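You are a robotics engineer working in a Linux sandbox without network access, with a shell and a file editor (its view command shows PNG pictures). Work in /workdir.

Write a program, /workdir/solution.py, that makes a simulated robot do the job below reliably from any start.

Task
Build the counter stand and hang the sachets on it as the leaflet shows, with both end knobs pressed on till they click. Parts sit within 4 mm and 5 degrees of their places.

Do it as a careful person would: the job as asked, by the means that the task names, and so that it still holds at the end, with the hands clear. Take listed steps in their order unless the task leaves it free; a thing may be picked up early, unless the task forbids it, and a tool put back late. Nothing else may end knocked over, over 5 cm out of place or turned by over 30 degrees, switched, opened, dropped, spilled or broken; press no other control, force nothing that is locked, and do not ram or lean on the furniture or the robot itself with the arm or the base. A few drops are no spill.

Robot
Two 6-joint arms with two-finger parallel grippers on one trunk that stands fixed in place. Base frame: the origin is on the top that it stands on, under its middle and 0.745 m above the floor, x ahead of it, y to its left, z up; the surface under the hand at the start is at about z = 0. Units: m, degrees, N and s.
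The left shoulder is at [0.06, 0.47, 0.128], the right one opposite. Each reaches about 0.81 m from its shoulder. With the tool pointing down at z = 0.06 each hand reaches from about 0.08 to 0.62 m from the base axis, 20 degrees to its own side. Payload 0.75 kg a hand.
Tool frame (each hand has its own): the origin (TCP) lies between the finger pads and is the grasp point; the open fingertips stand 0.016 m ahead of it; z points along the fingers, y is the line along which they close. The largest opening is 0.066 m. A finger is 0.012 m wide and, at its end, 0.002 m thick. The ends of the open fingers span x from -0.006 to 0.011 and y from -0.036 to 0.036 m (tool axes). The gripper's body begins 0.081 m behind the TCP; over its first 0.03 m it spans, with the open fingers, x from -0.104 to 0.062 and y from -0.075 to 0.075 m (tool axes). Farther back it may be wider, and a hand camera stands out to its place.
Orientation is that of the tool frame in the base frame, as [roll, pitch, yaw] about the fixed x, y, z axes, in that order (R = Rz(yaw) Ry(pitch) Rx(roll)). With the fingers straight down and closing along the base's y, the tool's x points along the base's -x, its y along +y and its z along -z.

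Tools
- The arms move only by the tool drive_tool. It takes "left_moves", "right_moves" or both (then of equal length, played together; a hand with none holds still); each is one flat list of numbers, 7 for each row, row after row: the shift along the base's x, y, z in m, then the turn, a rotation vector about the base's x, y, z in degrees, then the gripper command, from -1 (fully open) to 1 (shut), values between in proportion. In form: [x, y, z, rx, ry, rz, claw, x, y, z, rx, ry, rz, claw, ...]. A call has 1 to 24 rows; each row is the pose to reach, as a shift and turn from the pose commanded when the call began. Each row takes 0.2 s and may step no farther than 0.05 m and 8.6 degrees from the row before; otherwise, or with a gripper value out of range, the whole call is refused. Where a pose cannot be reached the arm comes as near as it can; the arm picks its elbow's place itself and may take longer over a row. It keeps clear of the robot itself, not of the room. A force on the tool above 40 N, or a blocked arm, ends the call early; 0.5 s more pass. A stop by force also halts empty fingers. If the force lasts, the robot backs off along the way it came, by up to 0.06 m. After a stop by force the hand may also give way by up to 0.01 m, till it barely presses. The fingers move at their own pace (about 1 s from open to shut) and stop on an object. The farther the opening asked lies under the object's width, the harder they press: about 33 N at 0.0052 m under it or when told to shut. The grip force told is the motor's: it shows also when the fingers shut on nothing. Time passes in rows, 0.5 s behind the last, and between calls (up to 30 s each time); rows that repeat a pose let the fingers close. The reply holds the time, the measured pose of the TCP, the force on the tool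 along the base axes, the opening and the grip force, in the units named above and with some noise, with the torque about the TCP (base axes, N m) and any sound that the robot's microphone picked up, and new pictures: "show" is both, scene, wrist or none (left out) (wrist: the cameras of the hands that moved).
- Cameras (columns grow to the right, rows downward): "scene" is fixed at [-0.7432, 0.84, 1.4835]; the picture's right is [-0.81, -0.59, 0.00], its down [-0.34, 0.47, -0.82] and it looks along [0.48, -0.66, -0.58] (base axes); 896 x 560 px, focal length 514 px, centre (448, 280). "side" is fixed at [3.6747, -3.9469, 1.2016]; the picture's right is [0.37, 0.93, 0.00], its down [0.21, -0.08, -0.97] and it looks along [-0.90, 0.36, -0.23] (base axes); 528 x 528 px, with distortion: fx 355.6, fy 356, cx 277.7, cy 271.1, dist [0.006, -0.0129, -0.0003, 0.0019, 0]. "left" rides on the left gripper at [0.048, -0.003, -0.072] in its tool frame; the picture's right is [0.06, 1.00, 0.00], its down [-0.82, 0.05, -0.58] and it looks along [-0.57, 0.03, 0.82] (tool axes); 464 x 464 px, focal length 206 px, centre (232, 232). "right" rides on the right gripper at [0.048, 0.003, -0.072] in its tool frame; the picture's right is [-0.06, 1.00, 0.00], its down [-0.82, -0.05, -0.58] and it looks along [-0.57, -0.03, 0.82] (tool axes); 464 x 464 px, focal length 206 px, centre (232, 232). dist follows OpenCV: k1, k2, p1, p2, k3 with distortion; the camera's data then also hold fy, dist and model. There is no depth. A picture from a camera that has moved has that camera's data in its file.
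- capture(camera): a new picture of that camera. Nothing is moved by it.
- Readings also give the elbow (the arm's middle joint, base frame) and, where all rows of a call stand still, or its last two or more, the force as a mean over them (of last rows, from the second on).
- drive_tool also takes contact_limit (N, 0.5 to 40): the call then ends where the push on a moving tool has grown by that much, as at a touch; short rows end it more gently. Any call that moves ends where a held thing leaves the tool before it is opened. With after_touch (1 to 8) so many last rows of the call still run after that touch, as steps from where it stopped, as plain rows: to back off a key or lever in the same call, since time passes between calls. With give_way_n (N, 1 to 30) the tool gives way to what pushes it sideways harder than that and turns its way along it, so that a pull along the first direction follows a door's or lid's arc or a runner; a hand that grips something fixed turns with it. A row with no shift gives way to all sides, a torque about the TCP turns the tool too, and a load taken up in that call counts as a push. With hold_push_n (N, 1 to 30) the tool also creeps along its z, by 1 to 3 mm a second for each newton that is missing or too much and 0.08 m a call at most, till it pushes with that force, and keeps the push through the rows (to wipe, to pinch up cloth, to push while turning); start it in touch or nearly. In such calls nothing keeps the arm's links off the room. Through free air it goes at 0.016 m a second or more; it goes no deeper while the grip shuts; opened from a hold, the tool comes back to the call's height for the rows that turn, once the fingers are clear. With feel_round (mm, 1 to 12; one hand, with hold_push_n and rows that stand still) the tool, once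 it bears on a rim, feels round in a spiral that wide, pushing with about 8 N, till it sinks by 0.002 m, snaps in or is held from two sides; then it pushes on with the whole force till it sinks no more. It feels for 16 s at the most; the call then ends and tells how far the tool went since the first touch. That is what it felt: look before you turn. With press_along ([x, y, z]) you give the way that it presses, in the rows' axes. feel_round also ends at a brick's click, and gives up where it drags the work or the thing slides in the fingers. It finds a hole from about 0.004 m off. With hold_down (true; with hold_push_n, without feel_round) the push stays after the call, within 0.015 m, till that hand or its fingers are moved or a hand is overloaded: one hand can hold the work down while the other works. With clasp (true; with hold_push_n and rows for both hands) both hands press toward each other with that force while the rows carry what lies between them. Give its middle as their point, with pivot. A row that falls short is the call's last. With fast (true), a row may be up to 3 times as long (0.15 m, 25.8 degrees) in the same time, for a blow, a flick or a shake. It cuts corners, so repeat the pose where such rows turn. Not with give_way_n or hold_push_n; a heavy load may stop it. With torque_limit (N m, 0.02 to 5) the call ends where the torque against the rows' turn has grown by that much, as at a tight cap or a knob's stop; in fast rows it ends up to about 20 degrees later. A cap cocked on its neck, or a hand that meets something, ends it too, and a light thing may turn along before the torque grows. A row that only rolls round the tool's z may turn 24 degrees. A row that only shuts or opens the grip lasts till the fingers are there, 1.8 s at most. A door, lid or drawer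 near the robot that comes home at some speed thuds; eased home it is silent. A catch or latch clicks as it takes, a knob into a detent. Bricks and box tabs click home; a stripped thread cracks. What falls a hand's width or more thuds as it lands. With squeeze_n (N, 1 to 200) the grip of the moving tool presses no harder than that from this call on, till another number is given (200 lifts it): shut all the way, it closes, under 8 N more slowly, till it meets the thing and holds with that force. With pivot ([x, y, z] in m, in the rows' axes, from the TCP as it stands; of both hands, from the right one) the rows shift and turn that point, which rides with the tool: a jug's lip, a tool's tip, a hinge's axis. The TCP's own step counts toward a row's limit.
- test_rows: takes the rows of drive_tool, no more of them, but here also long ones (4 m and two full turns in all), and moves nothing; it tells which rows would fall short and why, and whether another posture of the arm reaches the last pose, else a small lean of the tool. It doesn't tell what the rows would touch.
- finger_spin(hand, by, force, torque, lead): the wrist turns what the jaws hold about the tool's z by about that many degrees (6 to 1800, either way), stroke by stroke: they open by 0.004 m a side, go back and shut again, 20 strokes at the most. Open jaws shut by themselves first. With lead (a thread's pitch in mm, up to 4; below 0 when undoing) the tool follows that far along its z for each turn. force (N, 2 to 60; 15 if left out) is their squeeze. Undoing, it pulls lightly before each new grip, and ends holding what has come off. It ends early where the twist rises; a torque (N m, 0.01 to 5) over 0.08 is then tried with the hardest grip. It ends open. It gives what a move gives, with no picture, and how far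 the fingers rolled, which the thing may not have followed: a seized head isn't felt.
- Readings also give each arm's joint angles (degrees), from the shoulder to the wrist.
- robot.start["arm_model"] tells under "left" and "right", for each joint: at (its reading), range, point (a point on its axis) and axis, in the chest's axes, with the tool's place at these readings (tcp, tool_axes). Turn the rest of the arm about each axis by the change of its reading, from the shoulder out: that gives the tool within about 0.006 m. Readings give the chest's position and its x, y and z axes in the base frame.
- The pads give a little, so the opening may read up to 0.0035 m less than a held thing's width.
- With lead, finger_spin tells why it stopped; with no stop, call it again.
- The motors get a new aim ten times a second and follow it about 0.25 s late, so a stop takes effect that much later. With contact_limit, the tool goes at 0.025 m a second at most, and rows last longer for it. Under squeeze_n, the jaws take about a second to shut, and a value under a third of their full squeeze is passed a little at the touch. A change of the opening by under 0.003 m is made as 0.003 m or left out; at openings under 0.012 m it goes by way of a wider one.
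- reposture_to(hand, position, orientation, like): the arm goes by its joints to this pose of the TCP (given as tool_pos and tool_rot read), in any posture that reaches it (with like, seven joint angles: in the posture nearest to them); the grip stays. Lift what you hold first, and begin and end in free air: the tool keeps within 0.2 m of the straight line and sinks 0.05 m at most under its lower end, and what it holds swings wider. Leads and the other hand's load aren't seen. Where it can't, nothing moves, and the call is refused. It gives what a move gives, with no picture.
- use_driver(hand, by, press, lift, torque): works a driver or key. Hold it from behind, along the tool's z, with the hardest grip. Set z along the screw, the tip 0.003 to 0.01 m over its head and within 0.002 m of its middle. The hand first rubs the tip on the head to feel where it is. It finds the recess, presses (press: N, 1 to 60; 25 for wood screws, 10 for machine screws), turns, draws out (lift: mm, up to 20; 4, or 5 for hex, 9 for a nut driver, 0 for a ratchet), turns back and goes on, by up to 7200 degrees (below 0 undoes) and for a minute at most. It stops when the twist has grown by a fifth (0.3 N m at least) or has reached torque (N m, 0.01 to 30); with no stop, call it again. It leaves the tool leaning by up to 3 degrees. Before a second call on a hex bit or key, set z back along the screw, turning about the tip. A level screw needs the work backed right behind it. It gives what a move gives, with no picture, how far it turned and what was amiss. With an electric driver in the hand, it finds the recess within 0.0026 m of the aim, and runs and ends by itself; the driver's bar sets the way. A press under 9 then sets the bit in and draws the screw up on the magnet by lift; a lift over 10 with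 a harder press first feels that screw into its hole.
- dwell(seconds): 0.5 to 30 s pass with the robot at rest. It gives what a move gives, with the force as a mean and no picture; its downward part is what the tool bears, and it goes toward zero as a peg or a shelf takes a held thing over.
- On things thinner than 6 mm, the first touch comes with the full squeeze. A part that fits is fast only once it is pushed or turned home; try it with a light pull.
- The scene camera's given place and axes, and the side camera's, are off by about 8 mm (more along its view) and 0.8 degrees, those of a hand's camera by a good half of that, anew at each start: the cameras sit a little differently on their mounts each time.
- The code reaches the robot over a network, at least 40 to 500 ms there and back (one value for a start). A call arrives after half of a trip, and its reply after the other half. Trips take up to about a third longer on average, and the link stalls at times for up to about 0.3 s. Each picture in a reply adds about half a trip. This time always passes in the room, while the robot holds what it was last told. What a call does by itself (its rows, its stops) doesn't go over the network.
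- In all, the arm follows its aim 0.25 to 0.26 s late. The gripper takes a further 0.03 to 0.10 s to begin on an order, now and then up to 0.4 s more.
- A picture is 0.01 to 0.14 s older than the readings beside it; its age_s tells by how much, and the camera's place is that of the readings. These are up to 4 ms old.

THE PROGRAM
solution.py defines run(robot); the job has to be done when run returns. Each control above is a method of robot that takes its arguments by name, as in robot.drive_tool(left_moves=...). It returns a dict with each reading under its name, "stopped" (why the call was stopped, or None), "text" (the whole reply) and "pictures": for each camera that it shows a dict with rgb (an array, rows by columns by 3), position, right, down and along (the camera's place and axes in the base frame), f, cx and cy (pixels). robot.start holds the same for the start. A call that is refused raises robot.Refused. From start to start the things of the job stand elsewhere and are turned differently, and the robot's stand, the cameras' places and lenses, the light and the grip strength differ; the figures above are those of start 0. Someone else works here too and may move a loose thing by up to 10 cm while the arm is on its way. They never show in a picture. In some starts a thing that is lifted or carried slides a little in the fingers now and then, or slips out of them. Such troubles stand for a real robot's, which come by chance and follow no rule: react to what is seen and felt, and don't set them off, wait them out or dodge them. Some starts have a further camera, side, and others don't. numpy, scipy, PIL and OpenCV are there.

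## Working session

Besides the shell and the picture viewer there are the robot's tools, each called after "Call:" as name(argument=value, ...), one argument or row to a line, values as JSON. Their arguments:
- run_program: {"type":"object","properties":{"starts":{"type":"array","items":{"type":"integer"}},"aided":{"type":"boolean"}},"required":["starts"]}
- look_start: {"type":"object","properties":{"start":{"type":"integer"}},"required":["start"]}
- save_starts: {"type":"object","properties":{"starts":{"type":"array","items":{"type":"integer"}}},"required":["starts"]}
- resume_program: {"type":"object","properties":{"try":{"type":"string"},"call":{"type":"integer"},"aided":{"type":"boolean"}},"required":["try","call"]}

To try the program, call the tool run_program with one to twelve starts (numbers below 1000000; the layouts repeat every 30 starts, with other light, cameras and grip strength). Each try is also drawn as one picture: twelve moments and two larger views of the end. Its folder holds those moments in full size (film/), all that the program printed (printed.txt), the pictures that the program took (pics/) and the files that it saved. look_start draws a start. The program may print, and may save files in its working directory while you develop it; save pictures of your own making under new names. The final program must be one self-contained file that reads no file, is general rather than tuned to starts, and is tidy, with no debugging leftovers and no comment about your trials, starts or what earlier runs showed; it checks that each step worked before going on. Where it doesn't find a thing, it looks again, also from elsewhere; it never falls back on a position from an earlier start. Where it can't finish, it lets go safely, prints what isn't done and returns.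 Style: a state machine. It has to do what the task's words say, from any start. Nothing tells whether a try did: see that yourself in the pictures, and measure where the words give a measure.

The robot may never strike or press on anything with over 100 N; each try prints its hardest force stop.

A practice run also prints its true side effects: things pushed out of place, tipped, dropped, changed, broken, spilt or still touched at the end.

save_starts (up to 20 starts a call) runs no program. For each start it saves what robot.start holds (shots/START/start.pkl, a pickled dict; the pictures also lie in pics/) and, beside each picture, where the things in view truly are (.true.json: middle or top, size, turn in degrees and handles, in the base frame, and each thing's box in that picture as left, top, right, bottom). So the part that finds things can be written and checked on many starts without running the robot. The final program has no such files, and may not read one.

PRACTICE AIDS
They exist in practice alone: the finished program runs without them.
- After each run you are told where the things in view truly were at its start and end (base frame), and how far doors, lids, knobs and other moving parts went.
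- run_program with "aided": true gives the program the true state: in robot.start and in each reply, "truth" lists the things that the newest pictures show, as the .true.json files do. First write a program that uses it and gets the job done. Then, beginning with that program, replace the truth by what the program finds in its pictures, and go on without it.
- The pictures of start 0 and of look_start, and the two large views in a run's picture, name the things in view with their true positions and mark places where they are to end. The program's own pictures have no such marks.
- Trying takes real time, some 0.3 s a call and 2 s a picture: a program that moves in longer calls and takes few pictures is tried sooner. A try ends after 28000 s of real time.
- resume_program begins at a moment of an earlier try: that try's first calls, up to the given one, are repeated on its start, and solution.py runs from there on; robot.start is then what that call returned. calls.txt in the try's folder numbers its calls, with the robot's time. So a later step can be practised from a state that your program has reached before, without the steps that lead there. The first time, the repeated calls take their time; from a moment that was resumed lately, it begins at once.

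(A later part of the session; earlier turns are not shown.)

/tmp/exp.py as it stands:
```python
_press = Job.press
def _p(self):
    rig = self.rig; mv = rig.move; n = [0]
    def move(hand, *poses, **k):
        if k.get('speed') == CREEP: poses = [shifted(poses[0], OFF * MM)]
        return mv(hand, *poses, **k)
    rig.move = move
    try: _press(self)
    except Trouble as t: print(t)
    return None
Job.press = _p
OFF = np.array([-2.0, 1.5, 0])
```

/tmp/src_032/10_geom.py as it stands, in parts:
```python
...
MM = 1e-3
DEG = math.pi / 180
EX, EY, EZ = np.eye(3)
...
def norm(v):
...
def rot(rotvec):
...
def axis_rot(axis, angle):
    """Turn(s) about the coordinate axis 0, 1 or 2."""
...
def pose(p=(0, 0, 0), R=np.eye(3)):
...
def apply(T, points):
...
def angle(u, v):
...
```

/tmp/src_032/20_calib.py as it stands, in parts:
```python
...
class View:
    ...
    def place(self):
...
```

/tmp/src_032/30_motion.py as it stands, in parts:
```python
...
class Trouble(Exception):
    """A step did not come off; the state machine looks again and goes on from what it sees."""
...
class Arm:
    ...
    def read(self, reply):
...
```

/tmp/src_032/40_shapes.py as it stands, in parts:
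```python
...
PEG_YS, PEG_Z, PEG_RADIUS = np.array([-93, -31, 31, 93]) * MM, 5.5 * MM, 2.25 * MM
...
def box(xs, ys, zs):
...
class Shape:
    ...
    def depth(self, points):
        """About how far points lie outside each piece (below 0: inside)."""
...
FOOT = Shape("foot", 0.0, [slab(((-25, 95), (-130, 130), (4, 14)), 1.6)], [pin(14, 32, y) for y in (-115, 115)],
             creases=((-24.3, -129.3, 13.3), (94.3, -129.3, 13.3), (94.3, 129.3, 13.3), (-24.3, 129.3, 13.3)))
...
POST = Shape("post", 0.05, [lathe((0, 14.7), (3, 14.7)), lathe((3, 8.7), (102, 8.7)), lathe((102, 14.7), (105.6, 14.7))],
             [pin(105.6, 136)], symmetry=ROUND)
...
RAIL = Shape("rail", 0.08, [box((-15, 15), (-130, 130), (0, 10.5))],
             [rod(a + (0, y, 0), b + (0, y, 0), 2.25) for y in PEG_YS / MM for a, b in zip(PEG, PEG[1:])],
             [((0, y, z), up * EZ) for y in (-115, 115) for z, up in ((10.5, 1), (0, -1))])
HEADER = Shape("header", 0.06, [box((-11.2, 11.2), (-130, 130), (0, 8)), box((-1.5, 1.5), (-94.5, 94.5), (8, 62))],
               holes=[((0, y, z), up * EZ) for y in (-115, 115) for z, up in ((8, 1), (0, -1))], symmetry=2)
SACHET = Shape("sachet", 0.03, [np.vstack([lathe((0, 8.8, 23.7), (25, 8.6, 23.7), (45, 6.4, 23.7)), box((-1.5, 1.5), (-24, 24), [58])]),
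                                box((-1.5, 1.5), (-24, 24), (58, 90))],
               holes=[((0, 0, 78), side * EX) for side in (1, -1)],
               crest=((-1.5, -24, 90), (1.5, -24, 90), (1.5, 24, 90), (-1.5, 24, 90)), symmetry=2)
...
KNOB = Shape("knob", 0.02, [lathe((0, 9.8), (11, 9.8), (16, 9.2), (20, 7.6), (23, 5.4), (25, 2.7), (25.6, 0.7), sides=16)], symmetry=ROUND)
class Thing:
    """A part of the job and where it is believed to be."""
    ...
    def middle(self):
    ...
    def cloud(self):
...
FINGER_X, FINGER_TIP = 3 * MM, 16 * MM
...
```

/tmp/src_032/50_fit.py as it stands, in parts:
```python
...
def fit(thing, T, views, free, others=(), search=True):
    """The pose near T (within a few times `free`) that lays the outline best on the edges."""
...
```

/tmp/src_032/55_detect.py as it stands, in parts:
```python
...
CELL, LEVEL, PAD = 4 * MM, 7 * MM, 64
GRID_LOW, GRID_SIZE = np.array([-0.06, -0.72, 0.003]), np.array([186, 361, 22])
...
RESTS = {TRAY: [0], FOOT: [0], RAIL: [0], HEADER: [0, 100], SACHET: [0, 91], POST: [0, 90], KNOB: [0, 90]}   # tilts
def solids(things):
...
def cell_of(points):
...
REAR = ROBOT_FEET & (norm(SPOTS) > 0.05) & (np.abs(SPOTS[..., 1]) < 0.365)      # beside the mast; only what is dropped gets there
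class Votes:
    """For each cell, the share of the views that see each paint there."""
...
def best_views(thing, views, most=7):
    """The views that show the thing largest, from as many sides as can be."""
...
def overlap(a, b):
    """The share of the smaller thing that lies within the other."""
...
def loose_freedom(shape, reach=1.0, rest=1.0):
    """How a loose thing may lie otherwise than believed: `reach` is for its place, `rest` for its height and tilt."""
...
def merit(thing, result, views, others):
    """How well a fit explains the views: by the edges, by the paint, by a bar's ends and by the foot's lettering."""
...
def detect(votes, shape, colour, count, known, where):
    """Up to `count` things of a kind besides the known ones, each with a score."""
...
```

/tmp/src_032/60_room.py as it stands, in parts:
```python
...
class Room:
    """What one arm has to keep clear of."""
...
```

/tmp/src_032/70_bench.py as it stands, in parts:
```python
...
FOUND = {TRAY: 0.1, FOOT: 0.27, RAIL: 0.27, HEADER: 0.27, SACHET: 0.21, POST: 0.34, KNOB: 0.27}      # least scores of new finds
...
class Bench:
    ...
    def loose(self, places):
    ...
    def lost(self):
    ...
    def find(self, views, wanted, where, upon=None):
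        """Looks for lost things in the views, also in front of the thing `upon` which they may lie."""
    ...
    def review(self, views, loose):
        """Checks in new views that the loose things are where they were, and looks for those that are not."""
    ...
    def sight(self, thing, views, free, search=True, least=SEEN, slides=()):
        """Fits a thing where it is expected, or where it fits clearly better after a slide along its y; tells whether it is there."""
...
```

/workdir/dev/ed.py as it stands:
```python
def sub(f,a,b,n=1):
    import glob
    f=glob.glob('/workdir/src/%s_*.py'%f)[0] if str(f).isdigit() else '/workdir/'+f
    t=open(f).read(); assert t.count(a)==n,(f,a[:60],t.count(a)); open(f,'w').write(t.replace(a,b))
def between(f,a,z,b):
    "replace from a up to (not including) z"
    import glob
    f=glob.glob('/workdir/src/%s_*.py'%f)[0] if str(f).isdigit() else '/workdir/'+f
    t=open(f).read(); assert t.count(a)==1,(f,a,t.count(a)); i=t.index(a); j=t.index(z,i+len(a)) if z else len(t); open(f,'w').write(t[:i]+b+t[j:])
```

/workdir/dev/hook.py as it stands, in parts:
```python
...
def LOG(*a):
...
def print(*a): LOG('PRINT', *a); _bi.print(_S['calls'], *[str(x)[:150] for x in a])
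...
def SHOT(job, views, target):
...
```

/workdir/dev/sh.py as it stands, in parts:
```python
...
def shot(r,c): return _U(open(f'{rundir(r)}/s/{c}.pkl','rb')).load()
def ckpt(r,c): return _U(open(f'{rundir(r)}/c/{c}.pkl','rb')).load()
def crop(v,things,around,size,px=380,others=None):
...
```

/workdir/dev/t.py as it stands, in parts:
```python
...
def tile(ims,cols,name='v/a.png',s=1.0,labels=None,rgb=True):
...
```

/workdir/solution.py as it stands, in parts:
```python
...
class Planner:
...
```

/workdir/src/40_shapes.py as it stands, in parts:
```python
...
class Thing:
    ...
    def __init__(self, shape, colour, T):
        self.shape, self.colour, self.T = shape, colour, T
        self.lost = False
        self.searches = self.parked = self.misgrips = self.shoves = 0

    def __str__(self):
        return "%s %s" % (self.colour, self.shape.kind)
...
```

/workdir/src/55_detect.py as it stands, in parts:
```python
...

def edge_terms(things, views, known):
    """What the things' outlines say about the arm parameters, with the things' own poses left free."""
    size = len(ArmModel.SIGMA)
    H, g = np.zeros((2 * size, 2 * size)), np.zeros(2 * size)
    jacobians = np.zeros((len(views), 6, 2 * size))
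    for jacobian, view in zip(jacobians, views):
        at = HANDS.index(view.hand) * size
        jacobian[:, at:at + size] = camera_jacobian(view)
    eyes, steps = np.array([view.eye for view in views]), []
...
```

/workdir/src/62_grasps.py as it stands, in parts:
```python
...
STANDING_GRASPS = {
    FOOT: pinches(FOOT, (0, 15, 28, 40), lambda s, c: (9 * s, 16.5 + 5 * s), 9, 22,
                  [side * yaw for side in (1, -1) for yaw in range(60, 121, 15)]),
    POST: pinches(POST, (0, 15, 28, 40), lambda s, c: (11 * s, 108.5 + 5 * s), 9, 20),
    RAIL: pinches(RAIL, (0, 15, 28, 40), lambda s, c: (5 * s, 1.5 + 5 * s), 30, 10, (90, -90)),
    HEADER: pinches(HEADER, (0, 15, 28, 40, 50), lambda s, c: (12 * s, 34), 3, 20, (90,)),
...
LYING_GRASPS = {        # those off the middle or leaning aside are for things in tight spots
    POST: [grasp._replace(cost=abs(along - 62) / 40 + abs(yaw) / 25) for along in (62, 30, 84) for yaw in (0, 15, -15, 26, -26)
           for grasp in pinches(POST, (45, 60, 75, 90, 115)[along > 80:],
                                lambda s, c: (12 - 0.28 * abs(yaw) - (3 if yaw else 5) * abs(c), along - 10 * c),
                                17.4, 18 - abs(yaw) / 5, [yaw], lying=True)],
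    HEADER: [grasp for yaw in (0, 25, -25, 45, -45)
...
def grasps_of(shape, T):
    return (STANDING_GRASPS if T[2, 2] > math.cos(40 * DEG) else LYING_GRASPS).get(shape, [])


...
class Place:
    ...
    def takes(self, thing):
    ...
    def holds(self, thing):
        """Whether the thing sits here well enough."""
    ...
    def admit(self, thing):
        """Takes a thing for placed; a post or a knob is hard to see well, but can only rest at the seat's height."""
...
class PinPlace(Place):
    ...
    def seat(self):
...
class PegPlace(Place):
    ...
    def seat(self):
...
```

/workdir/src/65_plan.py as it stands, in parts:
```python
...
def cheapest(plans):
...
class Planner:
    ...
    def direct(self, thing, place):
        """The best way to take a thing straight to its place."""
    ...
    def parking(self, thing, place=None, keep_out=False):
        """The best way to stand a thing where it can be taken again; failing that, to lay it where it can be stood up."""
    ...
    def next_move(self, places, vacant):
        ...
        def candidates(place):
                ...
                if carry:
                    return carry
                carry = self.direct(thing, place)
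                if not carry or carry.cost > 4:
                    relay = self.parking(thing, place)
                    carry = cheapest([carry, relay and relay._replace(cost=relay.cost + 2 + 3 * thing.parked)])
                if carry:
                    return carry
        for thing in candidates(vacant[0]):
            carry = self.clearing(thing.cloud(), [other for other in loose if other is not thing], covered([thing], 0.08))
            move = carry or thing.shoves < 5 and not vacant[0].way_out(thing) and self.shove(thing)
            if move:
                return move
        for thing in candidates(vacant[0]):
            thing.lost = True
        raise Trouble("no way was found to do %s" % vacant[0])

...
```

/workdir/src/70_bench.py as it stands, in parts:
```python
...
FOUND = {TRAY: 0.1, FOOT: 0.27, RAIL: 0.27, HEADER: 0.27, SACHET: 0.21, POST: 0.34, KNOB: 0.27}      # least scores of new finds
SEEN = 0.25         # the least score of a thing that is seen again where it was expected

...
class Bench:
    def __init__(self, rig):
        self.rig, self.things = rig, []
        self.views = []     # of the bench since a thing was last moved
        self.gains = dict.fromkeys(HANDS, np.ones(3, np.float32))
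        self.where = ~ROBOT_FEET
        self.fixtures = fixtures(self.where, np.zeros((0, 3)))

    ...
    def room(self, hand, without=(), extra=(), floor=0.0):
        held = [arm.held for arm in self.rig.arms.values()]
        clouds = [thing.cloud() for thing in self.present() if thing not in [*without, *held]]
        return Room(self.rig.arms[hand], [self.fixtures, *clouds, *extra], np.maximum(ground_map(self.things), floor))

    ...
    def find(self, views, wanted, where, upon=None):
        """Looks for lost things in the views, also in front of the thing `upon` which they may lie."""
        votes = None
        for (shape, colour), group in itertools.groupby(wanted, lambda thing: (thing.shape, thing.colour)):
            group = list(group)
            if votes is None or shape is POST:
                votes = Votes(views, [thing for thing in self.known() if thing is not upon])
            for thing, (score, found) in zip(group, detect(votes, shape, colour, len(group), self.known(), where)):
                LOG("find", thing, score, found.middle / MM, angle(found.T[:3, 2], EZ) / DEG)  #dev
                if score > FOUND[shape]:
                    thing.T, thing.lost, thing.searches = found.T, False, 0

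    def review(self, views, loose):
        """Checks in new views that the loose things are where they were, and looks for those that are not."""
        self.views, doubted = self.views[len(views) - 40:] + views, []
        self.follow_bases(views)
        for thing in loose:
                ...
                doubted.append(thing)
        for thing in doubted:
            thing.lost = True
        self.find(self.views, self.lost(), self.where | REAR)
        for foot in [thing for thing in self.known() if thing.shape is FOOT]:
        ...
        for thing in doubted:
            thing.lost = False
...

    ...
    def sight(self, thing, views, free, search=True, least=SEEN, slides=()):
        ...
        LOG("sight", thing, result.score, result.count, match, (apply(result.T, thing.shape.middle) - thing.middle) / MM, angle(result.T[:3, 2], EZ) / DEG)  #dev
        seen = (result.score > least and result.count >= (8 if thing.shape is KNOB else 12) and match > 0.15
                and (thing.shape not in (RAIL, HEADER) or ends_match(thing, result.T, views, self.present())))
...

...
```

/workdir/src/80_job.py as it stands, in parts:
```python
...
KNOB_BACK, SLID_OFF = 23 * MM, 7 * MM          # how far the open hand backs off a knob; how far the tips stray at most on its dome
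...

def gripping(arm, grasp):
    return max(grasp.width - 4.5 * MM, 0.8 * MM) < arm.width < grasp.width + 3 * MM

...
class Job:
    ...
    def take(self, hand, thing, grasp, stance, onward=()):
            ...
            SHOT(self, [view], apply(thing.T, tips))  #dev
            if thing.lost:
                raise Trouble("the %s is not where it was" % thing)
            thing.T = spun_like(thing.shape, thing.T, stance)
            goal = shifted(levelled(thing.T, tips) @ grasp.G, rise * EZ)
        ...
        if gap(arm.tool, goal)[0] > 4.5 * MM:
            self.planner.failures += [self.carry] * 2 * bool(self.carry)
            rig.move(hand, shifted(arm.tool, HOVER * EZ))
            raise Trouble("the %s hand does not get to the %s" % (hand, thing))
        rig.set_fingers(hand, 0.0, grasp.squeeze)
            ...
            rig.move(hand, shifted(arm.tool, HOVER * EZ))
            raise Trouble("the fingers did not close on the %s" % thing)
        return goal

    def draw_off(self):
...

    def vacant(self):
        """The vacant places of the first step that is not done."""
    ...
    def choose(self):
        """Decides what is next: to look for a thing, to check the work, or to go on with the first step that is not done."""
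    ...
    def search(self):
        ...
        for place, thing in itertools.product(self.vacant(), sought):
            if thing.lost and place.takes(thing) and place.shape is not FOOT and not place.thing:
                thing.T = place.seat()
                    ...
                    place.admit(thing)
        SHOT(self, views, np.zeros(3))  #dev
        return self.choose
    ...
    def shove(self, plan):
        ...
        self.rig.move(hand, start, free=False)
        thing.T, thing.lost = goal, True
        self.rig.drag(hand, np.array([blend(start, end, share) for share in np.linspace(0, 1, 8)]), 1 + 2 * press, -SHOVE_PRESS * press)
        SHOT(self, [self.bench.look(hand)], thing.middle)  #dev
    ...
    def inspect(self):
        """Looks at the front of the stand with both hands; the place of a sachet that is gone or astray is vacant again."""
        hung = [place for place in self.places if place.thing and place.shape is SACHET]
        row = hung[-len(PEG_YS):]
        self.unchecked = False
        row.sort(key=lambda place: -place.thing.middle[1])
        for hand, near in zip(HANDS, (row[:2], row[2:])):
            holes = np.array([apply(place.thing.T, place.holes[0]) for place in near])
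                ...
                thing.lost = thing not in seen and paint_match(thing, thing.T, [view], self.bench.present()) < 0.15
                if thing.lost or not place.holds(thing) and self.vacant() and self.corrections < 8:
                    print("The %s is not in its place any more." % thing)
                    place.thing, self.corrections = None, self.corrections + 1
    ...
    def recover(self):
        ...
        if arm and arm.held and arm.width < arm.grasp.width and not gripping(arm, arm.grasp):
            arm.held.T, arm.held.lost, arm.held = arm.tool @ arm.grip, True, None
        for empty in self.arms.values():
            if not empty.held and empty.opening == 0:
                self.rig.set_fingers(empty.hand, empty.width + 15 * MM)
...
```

```bash
cd /workdir; sed -n '/^def rot(/,/^def pose/p' src/10_geom.py | head -40; python - <<'P'
exec(open('dev/ed.py').read())
sub(55,'''def edge_terms(things, views, known):''','''def tumbled(votes, shape, colour, known, where):
    """The likeliest thing of a kind that has fallen anyhow, with its score: random poses are bred on the votes, then fitted."""
    share, draw, solid = np.pad(votes.share(colour) * where[..., None], 1), np.random.default_rng(0), solids(known)
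    paint = np.vstack(shape.pieces[:len(shape.painted_planes)])
    centre, size = (paint.min(0) + paint.max(0)) / 2, np.ptp(paint, axis=0)
    turns = np.minimum(10 * MM / np.sqrt(size @ size - size ** 2), 12 * DEG)       # about its own axes, each as telling as a shift
    around = shape.core[draw.integers(len(shape.core), size=3000)] + 0.014 * draw.normal(size=(3000, 3))
    around = around[(cKDTree(shape.cloud).query(around)[0] > 8 * MM) & (shape.depth(around).min(0) > 0)]

    def mean(points, T):
        cells = np.clip(cell_of((points - centre) @ T[:, :3, :3].swapaxes(1, 2) + T[:, None, :3, 3]) + 1, 0, GRID_SIZE + 1)
        return share[tuple(np.moveaxis(cells, -1, 0))].mean(1)

    seeds = np.argwhere(share >= 0.75 * share.max()) - 1
    T = pose(GRID_LOW + seeds[draw.integers(len(seeds), size=12000)] * (CELL, CELL, LEVEL), Rotation.random(12000, 0).as_matrix())
    for spread in (3, 2, 1.5, 1, 0.7, 0.5, 0.3, 0):
        T = np.repeat(T[np.argsort(0.6 * mean(around[:60], T) - mean(shape.core[:60], T))[:80]], 40, 0)
        T = T @ pose(*(make(spread * sigma * draw.normal(size=(len(T), 3))) for make, sigma in ((np.array, 4 * MM), (rot, turns))))
    tried = []
    for flip in [np.eye(3), *rot(math.pi * np.eye(3))]:
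        thing = Thing(shape, colour, T[0] @ pose(R=flip) @ pose(-centre))
        views, axes = best_views(thing, votes.views), thing.T[:3, :3].T
        free = np.vstack([4 * MM * np.eye(3, 6), np.hstack([np.cross(axes, thing.middle - T[0, :3, 3]), axes]) * turns[:, None]]).T
        for _ in range(2):
            result = fit(thing, thing.T, views, free, solid)
            thing.T = result.T
        if all(overlap(thing, other) < 0.25 for other in solid) and thing.cloud()[:, 2].min() > -6 * MM:
            tried.append((merit(thing, result, views, solid), thing))
    return max(tried, key=lambda t: t[0], default=(0, None))


def edge_terms(things, views, known):''')
P
cat > /tmp/t9.py <<'P'
exec(open('/workdir/dev/sh.py').read().split('if __name__')[0])
ims=[];lab=[]
job=ckpt('032_70',471)[0]
V=[]
for c in (471,503,538,574):
    D=shot('032_70',c); V=D['views']; things=D['things']
    known=[t for t in things if not t.lost]
    t0=time.time(); votes=Votes(V,known)
    s,t=tumbled(votes,RAIL,'red',known,job.bench.where|REAR)
    print(c,len(V),round(time.time()-t0,1),round(s,2),t and (t.middle.round(3),t.T[:3,:3].round(2).tolist()))
    for sh,co in ((SACHET,'orange'),(SACHET,'purple'),(POST,'black'),(HEADER,'yellow'),(POST,'chrome'),(KNOB,'gold')):
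        s2,t2=tumbled(votes,sh,co,known,job.bench.where|REAR); print('    ',co,round(s2,2),t2 and t2.middle.round(3))
    if t:
        for v in best_views(t,V,4)[:2+2*(c<510)]: ims.append(crop(v,[t],t.middle,0.2,others=[t])); lab.append(str(c))
tile(ims,4,labels=lab)
P
python /tmp/t9.py
```

```text
def rot(rotvec):
    return cv2.Rodrigues(np.asarray(rotvec, float).reshape(3, 1))[0]


def rotvec(R):
    return Rotation.from_matrix(R).as_rotvec()


def axis_rot(axis, angle):
    """Turn(s) about the coordinate axis 0, 1 or 2."""
    c, s = np.cos(angle), np.sin(angle)
    i, j = (axis + 1) % 3, (axis + 2) % 3
    R = np.zeros(np.shape(angle) + (3, 3))
    R[..., axis, axis] = 1
    R[..., i, i], R[..., j, j], R[..., j, i], R[..., i, j] = c, c, s, -s
    return R


def pose(p=(0, 0, 0), R=np.eye(3)):Traceback (most recent call last):
  File "/tmp/t9.py", line 9, in <module>
    s,t=tumbled(votes,RAIL,'red',known,job.bench.where|REAR)
        ~~~~~~~^^^^^^^^^^^^^^^^^^^^^^^^^^^^^^^^^^^^^^^^^^^^^
  File "/workdir/src/55_detect.py", line 276, in tumbled
    T = T @ pose(*(make(spread * sigma * draw.normal(size=(len(T), 3))) for make, sigma in ((np.array, 4 * MM), (rot, turns))))
            ~~~~^^^^^^^^^^^^^^^^^^^^^^^^^^^^^^^^^^^^^^^^^^^^^^^^^^^^^^^^^^^^^^^^^^^^^^^^^^^^^^^^^^^^^^^^^^^^^^^^^^^^^^^^^^^^^^^
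  File "/workdir/src/55_detect.py", line 276, in <genexpr>
    T = T @ pose(*(make(spread * sigma * draw.normal(size=(len(T), 3))) for make, sigma in ((np.array, 4 * MM), (rot, turns))))
                   ~~~~^^^^^^^^^^^^^^^^^^^^^^^^^^^^^^^^^^^^^^^^^^^^^^^^
  File "/workdir/src/10_geom.py", line 39, in rot
    return cv2.Rodrigues(np.asarray(rotvec, float).reshape(3, 1))[0]
                         ~~~~~~~~~~~~~~~~~~~~~~~~~~~~~~~~~^^^^^^
ValueError: cannot reshape array of size 9600 into shape (3,1)
```

View /workdir/v/a.png

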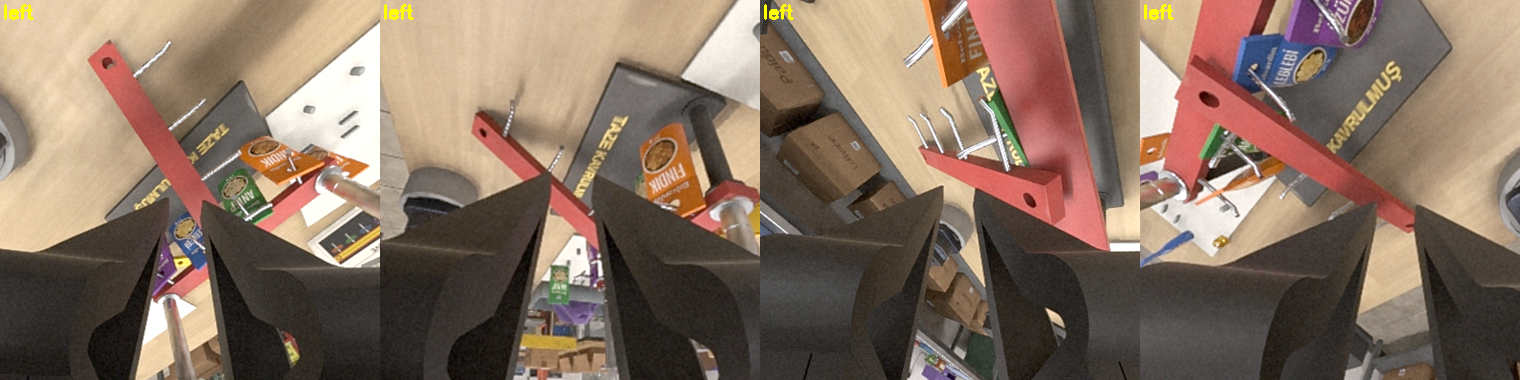

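```bash
cd /workdir; python - <<'P'
exec(open('dev/ed.py').read())
sub(55,'''        T = T @ pose(*(make(spread * sigma * draw.normal(size=(len(T), 3))) for make, sigma in ((np.array, 4 * MM), (rot, turns))))
''','''        jitter = spread * draw.normal(size=(2, len(T), 3))
        T = T @ pose(4 * MM * jitter[0], Rotation.from_rotvec(turns * jitter[1]).as_matrix())
''')
sub(55,"[np.eye(3), *rot(math.pi * np.eye(3))]:","[np.eye(3)] + [axis_rot(axis, math.pi) for axis in range(3)]:")
P
python /tmp/t9.py
```

```text
471 4 0.9 0 None
     orange 0.08 [0.172 0.22  0.052]
     purple 0.37 [ 0.243 -0.064  0.147]
     black 0.16 [-0.032  0.228  0.15 ]
     yellow 0.06 [0.435 0.309 0.095]
     chrome 0.11 [0.264 0.302 0.051]
     gold 0.0 [0.535 0.354 0.077]
503 14 1.9 0.58 (array([0.155, 0.162, 0.08 ]), [[0.12, -0.82, -0.56], [0.99, 0.11, 0.06], [0.01, -0.56, 0.83]])
     orange 0.13 [ 0.644 -0.419  0.066]
     purple 0.11 [ 0.662 -0.506  0.017]
     black 0.14 [0.172 0.019 0.135]
     yellow 0.13 [0.505 0.267 0.079]
     chrome 0.17 [0.147 0.6   0.046]
     gold 0.18 [0.536 0.312 0.07 ]
538 14 2.0 0.65 (array([0.154, 0.163, 0.079]), [[0.13, -0.82, -0.56], [0.99, 0.11, 0.07], [0.0, -0.56, 0.83]])
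     orange 0.23 [ 0.632 -0.436  0.103]
     purple 0.22 [ 0.265 -0.381  0.088]
     black 0.14 [-0.028 -0.359  0.046]
     yellow 0.14 [ 0.601 -0.353  0.118]
     chrome 0.13 [0.283 0.293 0.02 ]
     gold 0.22 [ 0.352 -0.017  0.139]
574 14 1.8 0.63 (array([0.155, 0.162, 0.079]), [[0.13, -0.82, -0.56], [0.99, 0.11, 0.07], [-0.0, -0.56, 0.83]])
     orange 0.18 [0.601 0.021 0.08 ]
     purple 0.19 [ 0.163 -0.365  0.116]
     black 0.23 [0.532 0.336 0.037]
     yellow 0.04 [0.458 0.399 0.107]
     chrome 0.15 [0.352 0.514 0.073]
     gold 0.15 [0.664 0.234 0.027]
```

```bash
cd /workdir; python - <<'P'
exec(open('dev/ed.py').read())
sub(55,"if all(overlap(thing, other) < 0.25 for other in solid) and thing.cloud()","if all(overlap(thing, other) < 0.15 for other in solid) and thing.cloud()")
sub(62,'''    return (STANDING_GRASPS if T[2, 2] > math.cos(40 * DEG) else LYING_GRASPS).get(shape, [])''',
'''    return (LYING_GRASPS if T[2, 2] <= math.cos(40 * DEG) and shape in LYING_GRASPS else STANDING_GRASPS)[shape]''')
sub(40,'''        self.searches = self.parked = self.misgrips = self.shoves = 0
''','''        self.searches = self.parked = self.misgrips = self.shoves = 0
        self.snags = []     # where fingertips on their way to it met something
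''')
sub(70,'''SEEN = 0.25         #''','''TUMBLED = 0.42      # the least score of a find in an odd pose
SEEN = 0.25         #''')
sub(70,'''        self.gains = dict''','''        self.decoys = []    # where things were thought to be, but were not
        self.gains = dict''')
sub(70,'''        return Room(self.rig.arms[hand], [self.fixtures''','''        clouds += [tips for thing in without if len(thing.snags) > 1 for tips in thing.snags]
        return Room(self.rig.arms[hand], [self.fixtures''')
between(70,'            for thing, (score, found) in zip(group, detect(','    def review(','''            finds = [(score - 0.07 * sum(norm(found.middle - decoy) < 0.03 for decoy in self.decoys), found)
                     for score, found in detect(votes, shape, colour, len(group) + bool(self.decoys), self.known(), where)]
            for thing, (score, found) in zip(group, sorted(finds, key=lambda find: -find[0])):
                LOG("find", thing, score, found.middle / MM, angle(found.T[:3, 2], EZ) / DEG)  #dev
                if score > FOUND[shape] * (1 - 0.12 * max(thing.searches - 1, 0)):
                    thing.T, thing.lost, thing.searches = found.T, False, 0

''')
sub(70,'''        for thing in doubted:
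            thing.lost = False
''','''        for thing in [thing for thing in self.lost() if thing.shape is not FOOT]:
            score, found = tumbled(Votes(self.views, self.known()), thing.shape, thing.colour, self.known(), self.where | REAR)
            LOG("find tumbled", thing, score, found and found.middle / MM)  #dev
            if score > TUMBLED:
                thing.T, thing.lost, thing.searches = found.T, False, 0
        for thing in doubted:
            thing.lost = False
''')
sub(70,'''        seen = (result.score > least and''','''        least -= 0.07 * (thing.colour == "chrome" and not thing.upright and match > 0.45)       # its sides mirror the bench
        seen = (result.score > least and''')
sub(80,'''            if thing.lost:
                raise Trouble("the %s is not where it was" % thing)''','''            if thing.lost:
                self.bench.decoys += [expected] * (not seen)
                raise Trouble("the %s is not where it was" % thing)''')
sub(80,'''            self.planner.failures += [self.carry] * 2 * bool(self.carry)
''','''            self.planner.failures += [self.carry] * 2 * bool(self.carry)
            thing.snags.append(apply(arm.tool, box([FINGER_X], np.array([-0.5, 0.5]) * (arm.width + 2 * MM), [FINGER_TIP])))
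''')
sub(80,'''            raise Trouble("the fingers did not close on the %s" % thing)
''','''            raise Trouble("the fingers did not close on the %s" % thing)
        thing.snags = []
''')
sub(80,'''        thing.T, thing.lost = goal, True
''','''        thing.T, thing.lost, thing.snags = goal, True, []
''')
sub(65,'''        for thing in candidates(vacant[0]):
            thing.lost = True
''','''        for thing in candidates(vacant[0]):
            thing.lost, thing.snags = True, []
''')
between(80,'''            if thing.lost and place.takes(thing) and place.shape is not FOOT''','''        SHOT(self, views, np.zeros(3))''','''            if place.takes(thing) and place.shape is not FOOT and not place.thing:
                if thing.lost:
                    thing.T = place.seat()
                    thing.lost = not bench.sight(thing, best_views(thing, views), loose_freedom(thing.shape, 1.5, 0.5), least=0.4)
                if not thing.lost and place.holds(thing) and place.shape is not KNOB:
                    place.admit(thing)
''')
sub(80,'''            arm.held.T, arm.held.lost, arm.held = arm.tool @ arm.grip, True, None
''','''            arm.held.T, arm.held.lost, arm.held = arm.tool @ arm.grip, True, None
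            self.unchecked = True
''')
P
grep -n "unchecked" src/80_job.py
```

```text
39:        self.watched, self.unchecked, self.doubts = False, False, []
224:        if self.unchecked and all(place.shape is not SACHET for place in vacant):
476:        self.unchecked = thing.shape is SACHET or not self.vacant()
483:        self.unchecked = False
512:            self.unchecked = True
```

```bash
cd /workdir; python - <<'P'
exec(open('dev/ed.py').read())
sub(80,'''        if self.unchecked and all(place.shape is not SACHET for place in vacant):
            return self.inspect
        if not any(place.takes(thing) and not thing.lost for place in vacant for thing in self.bench.loose(self.places)):
''','''        loose = [thing for thing in self.bench.loose(self.places) if not thing.lost]
        if self.unchecked and self.hung() and all(place.shape is not SACHET for place in vacant):
            self.carry = cheapest(self.planner.parking(thing) for thing in loose if aslant(thing))
            return self.pick if self.carry else self.inspect
        if not any(place.takes(thing) for place in vacant for thing in loose):
''')
sub(80,'''    def vacant(self):''','''    def hung(self):
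        return [place for place in self.places if place.thing and place.shape is SACHET]

    def vacant(self):''')
sub(80,'''        hung = [place for place in self.places if place.thing and place.shape is SACHET]
        row = hung[-len(PEG_YS):]
        self.unchecked = False
        row.sort(key=lambda place: -place.thing.middle[1])
''','''        row, self.unchecked = sorted(self.hung()[-len(PEG_YS):], key=lambda place: -place.thing.middle[1]), False
''')
sub(80,'''self.unchecked = thing.shape is SACHET or''','''self.unchecked |= thing.shape is SACHET or''')
sub(80,'''                if thing.lost or not place.holds(thing) and self.vacant() and self.corrections < 8:
''','''                if thing.lost or not place.holds(thing) and self.vacant() and self.corrections < 8 and self.planner.direct(thing, place):
''')
sub(80,'''def gripping(arm, grasp):''','''def aslant(thing):
    """Whether a thing leans on something."""
    return min(abs(angle(thing.T[:3, 2], EZ) - tilt * DEG) for tilt in RESTS[thing.shape]) > 20 * DEG


def gripping(arm, grasp):''')
P
cat > /tmp/t10.py <<'P'
exec(open('/workdir/dev/sh.py').read().split('if __name__')[0])
job=ckpt('032_70',503)[0]
for t in job.bench.things: t.snags=[]
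job.bench.decoys=[]; job.presses=0
D=shot('032_70',503); b=job.bench
t,=[t for t in b.things if t.lost]; print(t)
s,f=tumbled(Votes(b.views,b.known()),RAIL,'red',b.known(),b.where|REAR); print(len(b.views),s,f.middle,aslant(f))
t.T,t.lost=f.T,False
job.unchecked=True; job.doubts=[]
n=job.choose(); c=job.carry
print(n, c and (c.hand,c.cost,angle(c.grasp.G[:3,2],-EZ)/DEG,c.goal[:3,3]))
for p in job.hung(): 
    d=job.planner.direct(p.thing,p); print(p,d and d.cost)
t.T=c.goal
for p in job.hung(): 
    d=job.planner.direct(p.thing,p); print(p,d and d.cost)
P
python /tmp/t10.py; cat runs/032_start70/calls.txt | sed -n '458,462p'; ls runs/032_start70/c | sort -n | tail -9 | tr '\n' ' '; ls runs/032_start51/c | sort -n | tail -14 | tr '\n' ' '
```

```text
red rail
18 0.6016024877364513 [0.154 0.163 0.079] True
<bound method Job.pick of <__main__.Job object at 0x7f9816f36cf0>> ('left', np.float64(0.19695541092865984), 0.0, array([0.08 , 0.164, 0.   ]))
step 4, orange sachet 2.560361343084308
step 4, green sachet None
step 4, blue sachet 3.3979434141985085
step 4, purple sachet 3.3327191161758822
step 4, orange sachet 2.560361343084308
step 4, green sachet 1.995672744067006
step 4, blue sachet 2.614096929396002
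step 4, purple sachet 3.3327191161758822
458 825.8 s capture
459 832.1 s drive_tool
460 833.8 s drive_tool
461 837.1 s drive_tool
462 838.0 s reposture_to
436.pkl 447.pkl 458.pkl 459.pkl 460.pkl 471.pkl 503.pkl 538.pkl 574.pkl 474.pkl 475.pkl 487.pkl 490.pkl 499.pkl 510.pkl 513.pkl 515.pkl 525.pkl 528.pkl 537.pkl 571.pkl 608.pkl 642.pkl 
```

```bash
cd /workdir
sh dev/build.sh dev; time python dev/dry.py 22 2>&1 | tail -8; python -m pyflakes solution.py 2>/dev/null | head
```

```text
3069 solution.py
22 n23 395s cpu28 Rp_>(17,-32):0.5 slidel(6.7 435,-47,47) Ls_>(17,13):0.6 slider(4.5 308,-119,-20) slidel(2.2 266,-98,0) Lk_>(8,-22):3.9
real	0m30.843s
user	0m30.516s
sys	0m0.320s
```

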